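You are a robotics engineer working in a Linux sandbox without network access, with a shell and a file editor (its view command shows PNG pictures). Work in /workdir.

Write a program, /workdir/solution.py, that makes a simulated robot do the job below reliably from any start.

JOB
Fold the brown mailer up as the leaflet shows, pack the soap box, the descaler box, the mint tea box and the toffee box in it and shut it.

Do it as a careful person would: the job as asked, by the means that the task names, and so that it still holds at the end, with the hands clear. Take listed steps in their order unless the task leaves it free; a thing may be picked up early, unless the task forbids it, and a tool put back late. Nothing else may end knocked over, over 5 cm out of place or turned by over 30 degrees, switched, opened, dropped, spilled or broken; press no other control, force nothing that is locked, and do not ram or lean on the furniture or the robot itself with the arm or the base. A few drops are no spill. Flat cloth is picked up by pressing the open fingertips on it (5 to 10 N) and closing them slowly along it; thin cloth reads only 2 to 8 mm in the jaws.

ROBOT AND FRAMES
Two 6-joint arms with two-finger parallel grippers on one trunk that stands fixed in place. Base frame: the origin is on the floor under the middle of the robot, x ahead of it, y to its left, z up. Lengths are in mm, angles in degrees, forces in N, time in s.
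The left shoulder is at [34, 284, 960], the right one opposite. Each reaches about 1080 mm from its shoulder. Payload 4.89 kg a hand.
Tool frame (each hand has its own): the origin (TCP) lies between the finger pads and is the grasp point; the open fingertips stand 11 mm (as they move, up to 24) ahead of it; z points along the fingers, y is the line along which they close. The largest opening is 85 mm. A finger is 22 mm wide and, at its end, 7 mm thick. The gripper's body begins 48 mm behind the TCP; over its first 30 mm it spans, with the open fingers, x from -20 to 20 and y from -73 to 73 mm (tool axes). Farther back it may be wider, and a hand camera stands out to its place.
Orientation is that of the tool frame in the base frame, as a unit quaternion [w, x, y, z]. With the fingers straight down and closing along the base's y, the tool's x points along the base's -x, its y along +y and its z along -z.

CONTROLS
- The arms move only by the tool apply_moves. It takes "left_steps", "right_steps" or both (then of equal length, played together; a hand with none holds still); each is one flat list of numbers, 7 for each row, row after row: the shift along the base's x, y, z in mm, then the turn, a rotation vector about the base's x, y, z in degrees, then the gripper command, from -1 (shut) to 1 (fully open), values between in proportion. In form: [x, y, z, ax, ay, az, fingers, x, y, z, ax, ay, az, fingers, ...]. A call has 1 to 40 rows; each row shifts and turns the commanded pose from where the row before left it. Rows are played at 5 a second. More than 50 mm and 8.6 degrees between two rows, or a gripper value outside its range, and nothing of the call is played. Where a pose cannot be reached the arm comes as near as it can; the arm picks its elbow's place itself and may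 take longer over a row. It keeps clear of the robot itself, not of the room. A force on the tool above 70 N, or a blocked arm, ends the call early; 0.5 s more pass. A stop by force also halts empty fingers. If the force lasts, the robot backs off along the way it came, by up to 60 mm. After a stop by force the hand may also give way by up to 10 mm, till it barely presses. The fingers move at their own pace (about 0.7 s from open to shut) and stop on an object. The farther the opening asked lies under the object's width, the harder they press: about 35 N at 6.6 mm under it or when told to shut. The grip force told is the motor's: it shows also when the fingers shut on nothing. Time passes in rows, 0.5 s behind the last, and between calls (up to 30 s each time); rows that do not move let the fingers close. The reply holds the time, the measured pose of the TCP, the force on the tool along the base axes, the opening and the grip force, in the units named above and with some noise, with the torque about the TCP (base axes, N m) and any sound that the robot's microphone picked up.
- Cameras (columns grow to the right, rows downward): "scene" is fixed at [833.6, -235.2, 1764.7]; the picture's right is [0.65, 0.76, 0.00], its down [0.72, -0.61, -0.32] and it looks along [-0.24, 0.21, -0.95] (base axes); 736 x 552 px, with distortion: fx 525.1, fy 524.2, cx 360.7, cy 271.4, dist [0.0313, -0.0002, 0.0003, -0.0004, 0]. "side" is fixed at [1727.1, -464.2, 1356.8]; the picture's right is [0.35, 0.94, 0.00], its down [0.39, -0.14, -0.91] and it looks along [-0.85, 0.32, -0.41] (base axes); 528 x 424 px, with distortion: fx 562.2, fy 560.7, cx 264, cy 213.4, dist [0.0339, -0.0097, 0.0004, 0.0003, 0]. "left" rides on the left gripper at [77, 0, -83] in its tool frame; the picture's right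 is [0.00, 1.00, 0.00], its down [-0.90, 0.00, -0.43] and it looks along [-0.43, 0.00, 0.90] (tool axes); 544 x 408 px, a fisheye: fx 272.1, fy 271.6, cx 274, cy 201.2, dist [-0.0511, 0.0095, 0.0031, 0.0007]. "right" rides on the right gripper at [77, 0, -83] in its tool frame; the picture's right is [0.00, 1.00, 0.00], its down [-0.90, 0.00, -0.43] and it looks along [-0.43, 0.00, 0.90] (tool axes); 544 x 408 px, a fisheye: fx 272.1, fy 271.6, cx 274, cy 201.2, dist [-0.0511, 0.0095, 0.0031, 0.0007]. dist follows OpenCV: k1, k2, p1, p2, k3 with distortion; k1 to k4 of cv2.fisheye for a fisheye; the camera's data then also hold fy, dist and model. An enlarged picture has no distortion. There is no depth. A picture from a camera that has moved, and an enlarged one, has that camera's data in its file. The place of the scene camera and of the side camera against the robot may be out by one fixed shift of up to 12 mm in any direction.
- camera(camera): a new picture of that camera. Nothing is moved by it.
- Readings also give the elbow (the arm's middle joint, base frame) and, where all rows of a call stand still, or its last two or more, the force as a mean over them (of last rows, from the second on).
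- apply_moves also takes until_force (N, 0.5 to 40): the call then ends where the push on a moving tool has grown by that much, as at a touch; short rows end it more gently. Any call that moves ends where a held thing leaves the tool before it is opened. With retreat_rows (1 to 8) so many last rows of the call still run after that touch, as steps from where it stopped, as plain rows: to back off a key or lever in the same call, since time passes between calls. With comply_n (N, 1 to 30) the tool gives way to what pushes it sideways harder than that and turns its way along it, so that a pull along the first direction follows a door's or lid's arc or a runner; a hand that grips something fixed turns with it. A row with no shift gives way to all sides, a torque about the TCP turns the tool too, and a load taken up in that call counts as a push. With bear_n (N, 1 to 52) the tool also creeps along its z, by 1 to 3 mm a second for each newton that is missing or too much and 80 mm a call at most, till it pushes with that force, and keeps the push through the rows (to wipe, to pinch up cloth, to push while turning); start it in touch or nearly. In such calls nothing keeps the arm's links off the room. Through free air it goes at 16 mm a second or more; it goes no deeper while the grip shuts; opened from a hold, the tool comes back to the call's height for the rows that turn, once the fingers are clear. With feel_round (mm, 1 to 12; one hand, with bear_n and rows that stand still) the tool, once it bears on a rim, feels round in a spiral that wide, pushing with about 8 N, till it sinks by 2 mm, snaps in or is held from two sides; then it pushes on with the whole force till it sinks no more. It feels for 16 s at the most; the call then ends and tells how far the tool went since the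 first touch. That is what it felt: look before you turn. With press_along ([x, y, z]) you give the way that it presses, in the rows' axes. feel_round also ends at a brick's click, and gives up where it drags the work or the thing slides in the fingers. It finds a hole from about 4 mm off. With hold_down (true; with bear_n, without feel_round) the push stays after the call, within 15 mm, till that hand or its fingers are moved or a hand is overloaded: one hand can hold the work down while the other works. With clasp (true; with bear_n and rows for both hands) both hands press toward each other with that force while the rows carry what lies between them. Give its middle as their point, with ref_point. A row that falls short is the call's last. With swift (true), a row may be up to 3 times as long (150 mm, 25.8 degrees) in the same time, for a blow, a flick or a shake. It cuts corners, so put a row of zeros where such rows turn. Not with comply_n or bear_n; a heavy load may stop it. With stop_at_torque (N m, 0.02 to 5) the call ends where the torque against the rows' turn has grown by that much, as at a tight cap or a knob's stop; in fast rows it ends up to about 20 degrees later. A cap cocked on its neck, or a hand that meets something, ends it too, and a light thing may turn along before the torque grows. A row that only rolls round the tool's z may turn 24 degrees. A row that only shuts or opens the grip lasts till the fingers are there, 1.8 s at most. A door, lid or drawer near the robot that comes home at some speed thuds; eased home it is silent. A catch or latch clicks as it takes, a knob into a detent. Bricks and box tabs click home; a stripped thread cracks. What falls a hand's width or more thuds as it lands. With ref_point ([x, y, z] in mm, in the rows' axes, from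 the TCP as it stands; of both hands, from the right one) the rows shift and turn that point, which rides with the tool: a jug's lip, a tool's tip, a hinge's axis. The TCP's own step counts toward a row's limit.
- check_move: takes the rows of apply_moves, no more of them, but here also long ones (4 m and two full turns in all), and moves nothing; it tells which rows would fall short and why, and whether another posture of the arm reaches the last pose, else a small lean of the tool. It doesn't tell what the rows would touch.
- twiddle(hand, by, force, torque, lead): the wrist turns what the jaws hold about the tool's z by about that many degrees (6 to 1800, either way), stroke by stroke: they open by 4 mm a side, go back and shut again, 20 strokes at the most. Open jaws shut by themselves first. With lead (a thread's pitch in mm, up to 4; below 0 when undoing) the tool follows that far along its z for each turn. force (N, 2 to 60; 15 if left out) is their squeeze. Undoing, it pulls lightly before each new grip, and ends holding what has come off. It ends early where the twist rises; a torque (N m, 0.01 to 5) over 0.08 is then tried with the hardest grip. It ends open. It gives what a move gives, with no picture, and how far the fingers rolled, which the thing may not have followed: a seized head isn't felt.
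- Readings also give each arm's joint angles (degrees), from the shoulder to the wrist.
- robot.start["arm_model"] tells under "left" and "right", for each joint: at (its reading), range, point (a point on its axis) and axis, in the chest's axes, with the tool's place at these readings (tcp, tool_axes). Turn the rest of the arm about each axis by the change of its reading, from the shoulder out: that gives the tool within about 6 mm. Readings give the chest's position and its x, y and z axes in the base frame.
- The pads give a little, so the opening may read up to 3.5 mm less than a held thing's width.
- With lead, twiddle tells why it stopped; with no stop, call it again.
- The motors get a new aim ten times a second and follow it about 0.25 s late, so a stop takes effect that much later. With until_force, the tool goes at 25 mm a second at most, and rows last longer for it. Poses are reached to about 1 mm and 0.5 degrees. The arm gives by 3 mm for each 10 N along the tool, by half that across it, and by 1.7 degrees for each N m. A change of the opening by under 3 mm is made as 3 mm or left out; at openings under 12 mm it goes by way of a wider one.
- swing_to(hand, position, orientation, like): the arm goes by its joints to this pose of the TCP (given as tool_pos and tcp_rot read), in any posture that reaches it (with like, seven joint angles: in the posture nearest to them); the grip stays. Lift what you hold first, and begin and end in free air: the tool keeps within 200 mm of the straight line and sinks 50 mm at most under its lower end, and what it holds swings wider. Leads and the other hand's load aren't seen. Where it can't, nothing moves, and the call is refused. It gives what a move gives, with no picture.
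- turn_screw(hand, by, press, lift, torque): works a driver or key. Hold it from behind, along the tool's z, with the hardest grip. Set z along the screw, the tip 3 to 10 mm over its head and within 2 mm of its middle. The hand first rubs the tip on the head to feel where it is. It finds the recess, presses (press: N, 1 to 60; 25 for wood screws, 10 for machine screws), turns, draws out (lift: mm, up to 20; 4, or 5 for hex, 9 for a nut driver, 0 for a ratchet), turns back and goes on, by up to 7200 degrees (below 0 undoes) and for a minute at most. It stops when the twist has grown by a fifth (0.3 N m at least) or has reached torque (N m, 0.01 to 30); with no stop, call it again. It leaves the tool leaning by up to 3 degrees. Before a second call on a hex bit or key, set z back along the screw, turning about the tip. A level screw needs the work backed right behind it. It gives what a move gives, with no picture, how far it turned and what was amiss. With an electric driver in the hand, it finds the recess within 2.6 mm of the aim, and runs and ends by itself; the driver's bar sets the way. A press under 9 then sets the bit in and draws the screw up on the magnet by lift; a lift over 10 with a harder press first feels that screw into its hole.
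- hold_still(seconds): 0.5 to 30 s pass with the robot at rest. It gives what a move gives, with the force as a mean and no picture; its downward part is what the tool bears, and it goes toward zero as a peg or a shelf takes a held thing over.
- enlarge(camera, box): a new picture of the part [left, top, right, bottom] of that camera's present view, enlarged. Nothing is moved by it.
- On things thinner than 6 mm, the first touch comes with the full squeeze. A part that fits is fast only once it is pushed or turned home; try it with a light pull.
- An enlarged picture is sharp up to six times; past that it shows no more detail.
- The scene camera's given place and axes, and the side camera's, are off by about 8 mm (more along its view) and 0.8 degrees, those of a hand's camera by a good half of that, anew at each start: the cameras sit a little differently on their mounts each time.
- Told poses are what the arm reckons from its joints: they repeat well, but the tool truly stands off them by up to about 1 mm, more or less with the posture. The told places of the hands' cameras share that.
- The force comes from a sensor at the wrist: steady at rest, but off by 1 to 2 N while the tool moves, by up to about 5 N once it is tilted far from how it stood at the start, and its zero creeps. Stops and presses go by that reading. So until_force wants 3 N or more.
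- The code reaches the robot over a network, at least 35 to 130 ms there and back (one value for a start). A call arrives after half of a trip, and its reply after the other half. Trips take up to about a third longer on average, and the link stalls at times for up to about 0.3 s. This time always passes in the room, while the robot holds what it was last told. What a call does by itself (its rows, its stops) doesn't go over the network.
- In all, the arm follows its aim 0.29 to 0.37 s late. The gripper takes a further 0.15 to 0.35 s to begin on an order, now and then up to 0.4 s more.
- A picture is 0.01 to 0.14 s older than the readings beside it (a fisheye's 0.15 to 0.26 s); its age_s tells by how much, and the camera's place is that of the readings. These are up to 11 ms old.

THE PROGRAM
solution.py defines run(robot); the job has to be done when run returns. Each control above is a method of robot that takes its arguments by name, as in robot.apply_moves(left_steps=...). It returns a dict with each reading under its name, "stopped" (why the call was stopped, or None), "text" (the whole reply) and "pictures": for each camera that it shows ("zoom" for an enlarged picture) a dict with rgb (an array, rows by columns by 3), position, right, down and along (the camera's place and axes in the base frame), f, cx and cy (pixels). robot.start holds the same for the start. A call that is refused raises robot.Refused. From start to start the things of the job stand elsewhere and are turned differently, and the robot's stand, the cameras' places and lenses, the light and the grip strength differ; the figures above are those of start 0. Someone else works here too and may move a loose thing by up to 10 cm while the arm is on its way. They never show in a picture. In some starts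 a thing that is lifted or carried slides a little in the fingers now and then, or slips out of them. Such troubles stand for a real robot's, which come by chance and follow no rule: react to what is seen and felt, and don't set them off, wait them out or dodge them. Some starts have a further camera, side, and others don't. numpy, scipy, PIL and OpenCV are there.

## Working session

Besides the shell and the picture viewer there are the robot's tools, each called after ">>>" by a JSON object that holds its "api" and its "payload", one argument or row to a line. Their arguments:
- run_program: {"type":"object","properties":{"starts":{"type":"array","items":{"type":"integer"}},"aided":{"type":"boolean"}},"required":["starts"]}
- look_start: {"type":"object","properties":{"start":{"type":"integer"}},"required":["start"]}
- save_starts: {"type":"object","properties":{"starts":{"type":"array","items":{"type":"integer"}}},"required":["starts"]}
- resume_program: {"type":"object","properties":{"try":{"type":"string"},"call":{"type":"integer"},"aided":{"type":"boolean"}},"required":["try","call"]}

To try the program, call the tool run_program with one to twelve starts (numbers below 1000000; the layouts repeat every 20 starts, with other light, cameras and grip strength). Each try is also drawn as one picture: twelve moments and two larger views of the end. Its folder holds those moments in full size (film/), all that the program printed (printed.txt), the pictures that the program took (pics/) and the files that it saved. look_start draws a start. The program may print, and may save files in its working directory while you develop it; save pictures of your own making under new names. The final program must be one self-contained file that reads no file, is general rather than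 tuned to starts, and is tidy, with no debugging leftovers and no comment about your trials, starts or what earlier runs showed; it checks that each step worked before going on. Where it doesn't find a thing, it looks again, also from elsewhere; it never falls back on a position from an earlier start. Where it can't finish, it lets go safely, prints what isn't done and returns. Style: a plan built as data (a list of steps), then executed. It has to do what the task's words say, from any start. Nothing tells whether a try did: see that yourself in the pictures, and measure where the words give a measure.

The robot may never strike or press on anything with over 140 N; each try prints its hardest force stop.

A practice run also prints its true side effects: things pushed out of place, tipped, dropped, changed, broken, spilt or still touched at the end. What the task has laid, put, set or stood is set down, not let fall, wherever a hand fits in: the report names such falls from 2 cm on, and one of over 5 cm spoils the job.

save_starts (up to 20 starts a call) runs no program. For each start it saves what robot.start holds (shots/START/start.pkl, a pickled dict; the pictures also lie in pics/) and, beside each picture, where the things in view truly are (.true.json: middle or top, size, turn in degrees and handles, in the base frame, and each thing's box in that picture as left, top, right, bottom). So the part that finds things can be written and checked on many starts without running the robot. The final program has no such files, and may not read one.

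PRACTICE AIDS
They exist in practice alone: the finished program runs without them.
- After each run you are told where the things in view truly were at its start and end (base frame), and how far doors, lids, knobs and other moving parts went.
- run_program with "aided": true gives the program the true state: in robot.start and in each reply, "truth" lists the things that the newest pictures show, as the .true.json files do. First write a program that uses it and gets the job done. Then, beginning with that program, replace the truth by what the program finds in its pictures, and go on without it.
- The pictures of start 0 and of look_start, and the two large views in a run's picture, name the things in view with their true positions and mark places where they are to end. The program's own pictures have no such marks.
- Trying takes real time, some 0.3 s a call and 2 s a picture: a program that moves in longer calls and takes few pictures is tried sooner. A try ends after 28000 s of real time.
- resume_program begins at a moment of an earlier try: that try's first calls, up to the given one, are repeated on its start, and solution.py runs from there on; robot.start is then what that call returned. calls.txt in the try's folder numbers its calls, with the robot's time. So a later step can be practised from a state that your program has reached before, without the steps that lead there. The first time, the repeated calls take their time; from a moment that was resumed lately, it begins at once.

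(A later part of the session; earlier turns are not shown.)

View /workdir/m072.png

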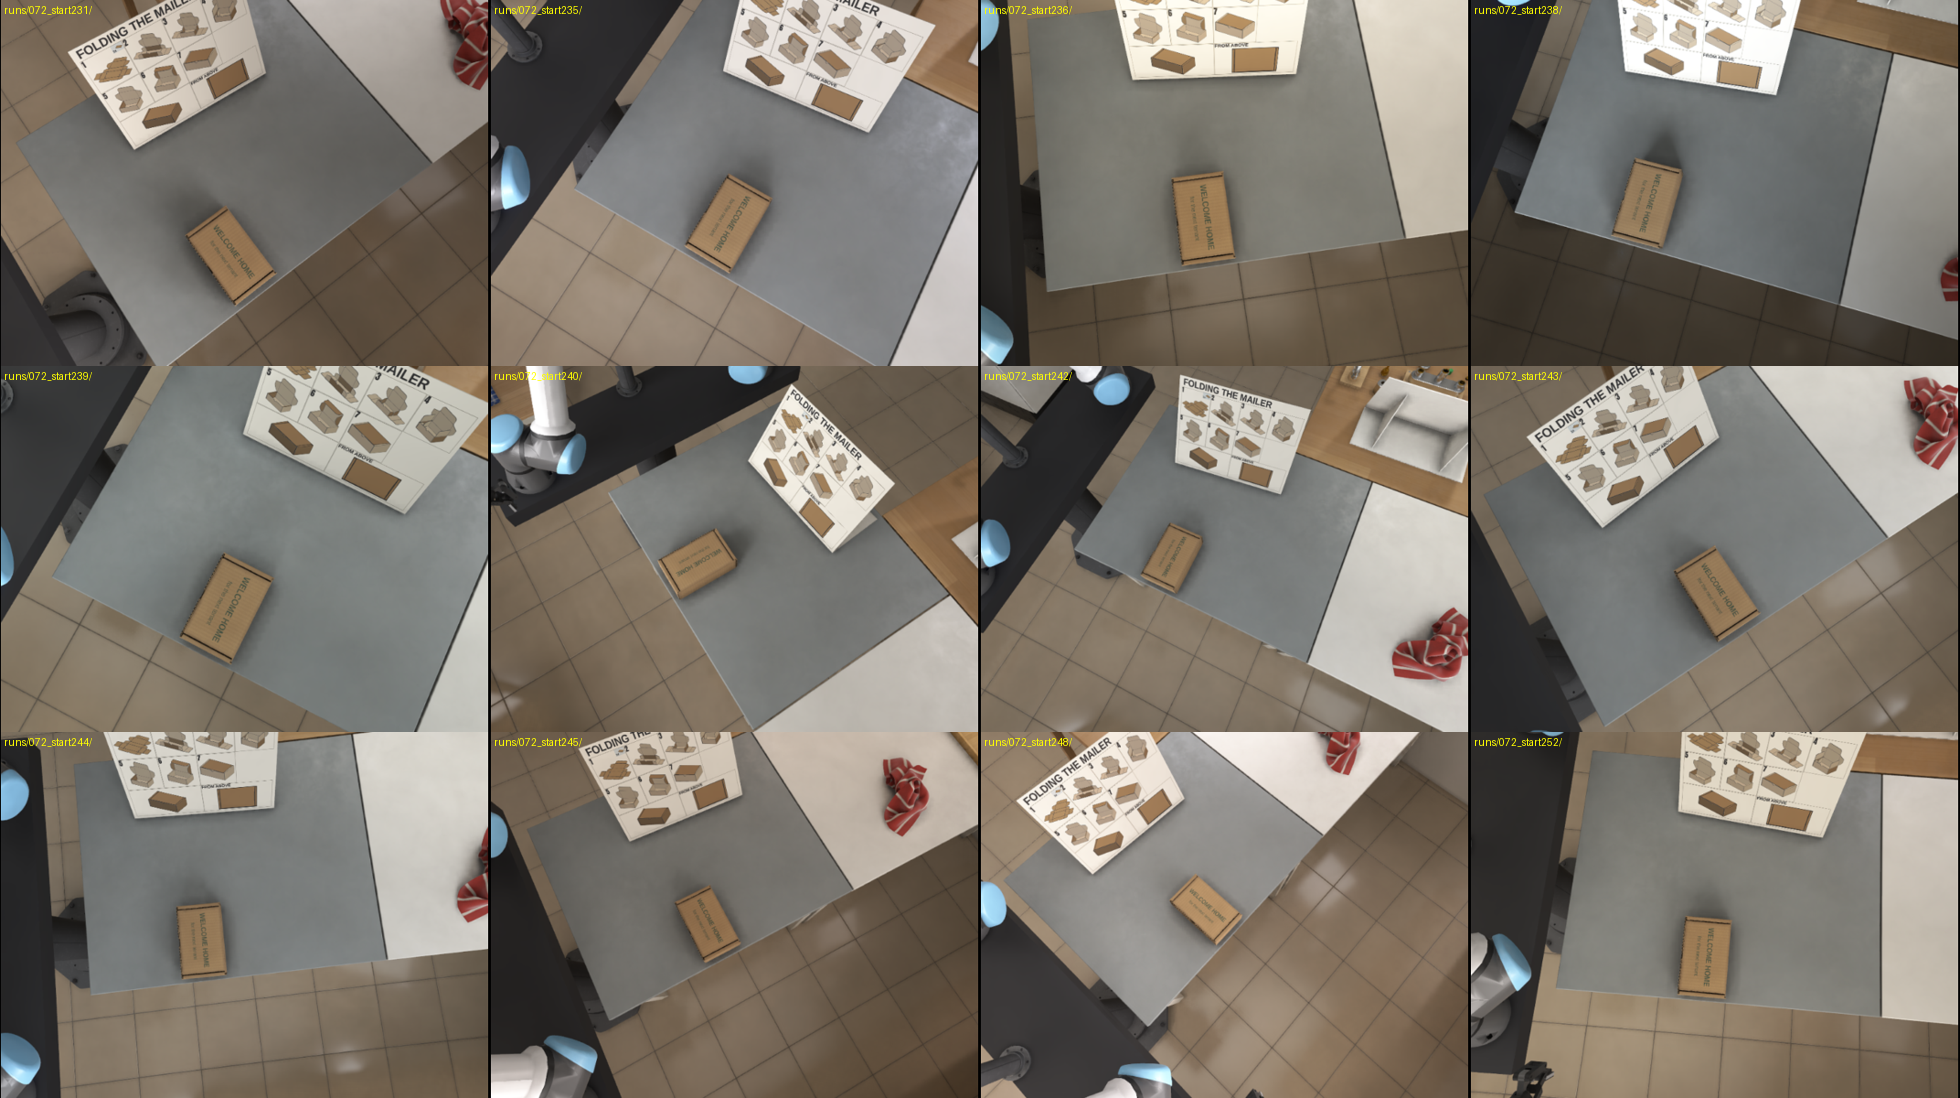

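View /workdir/m068.png

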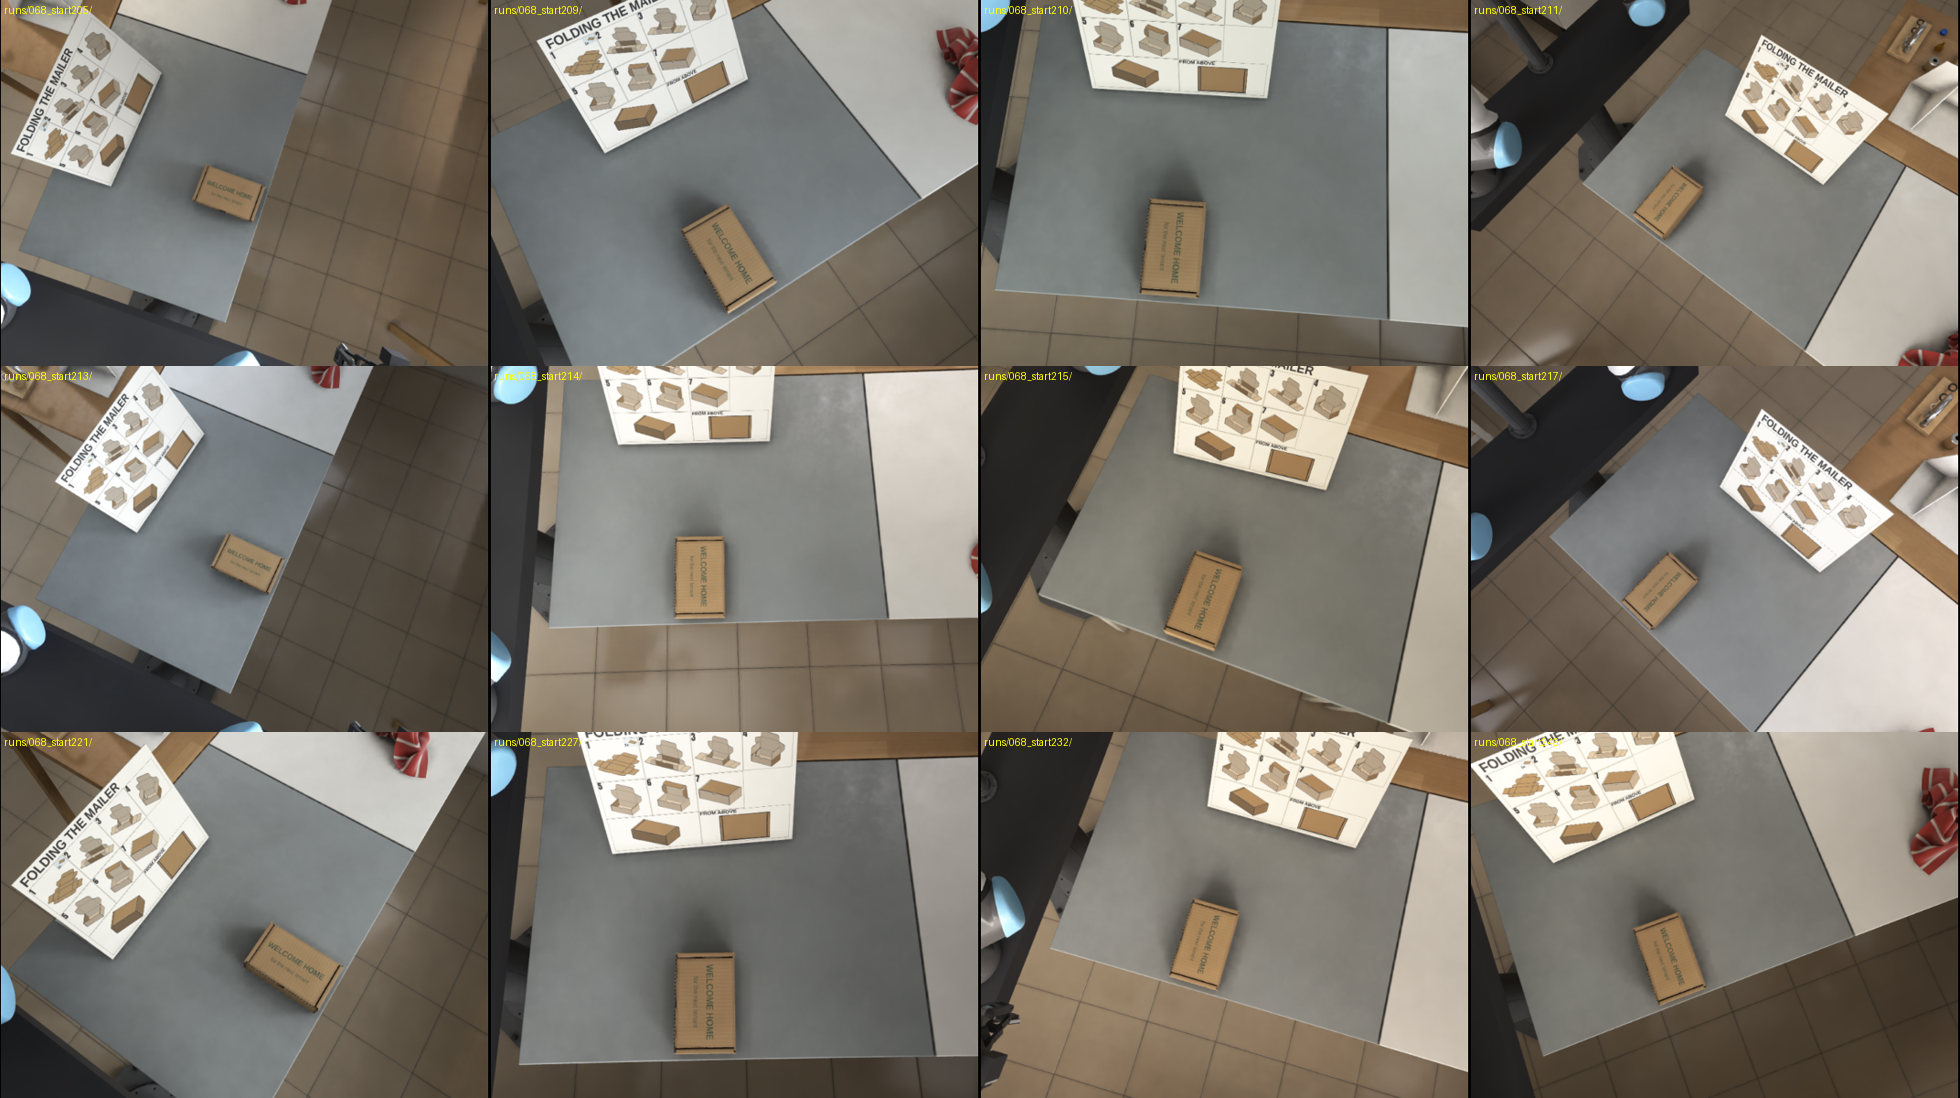

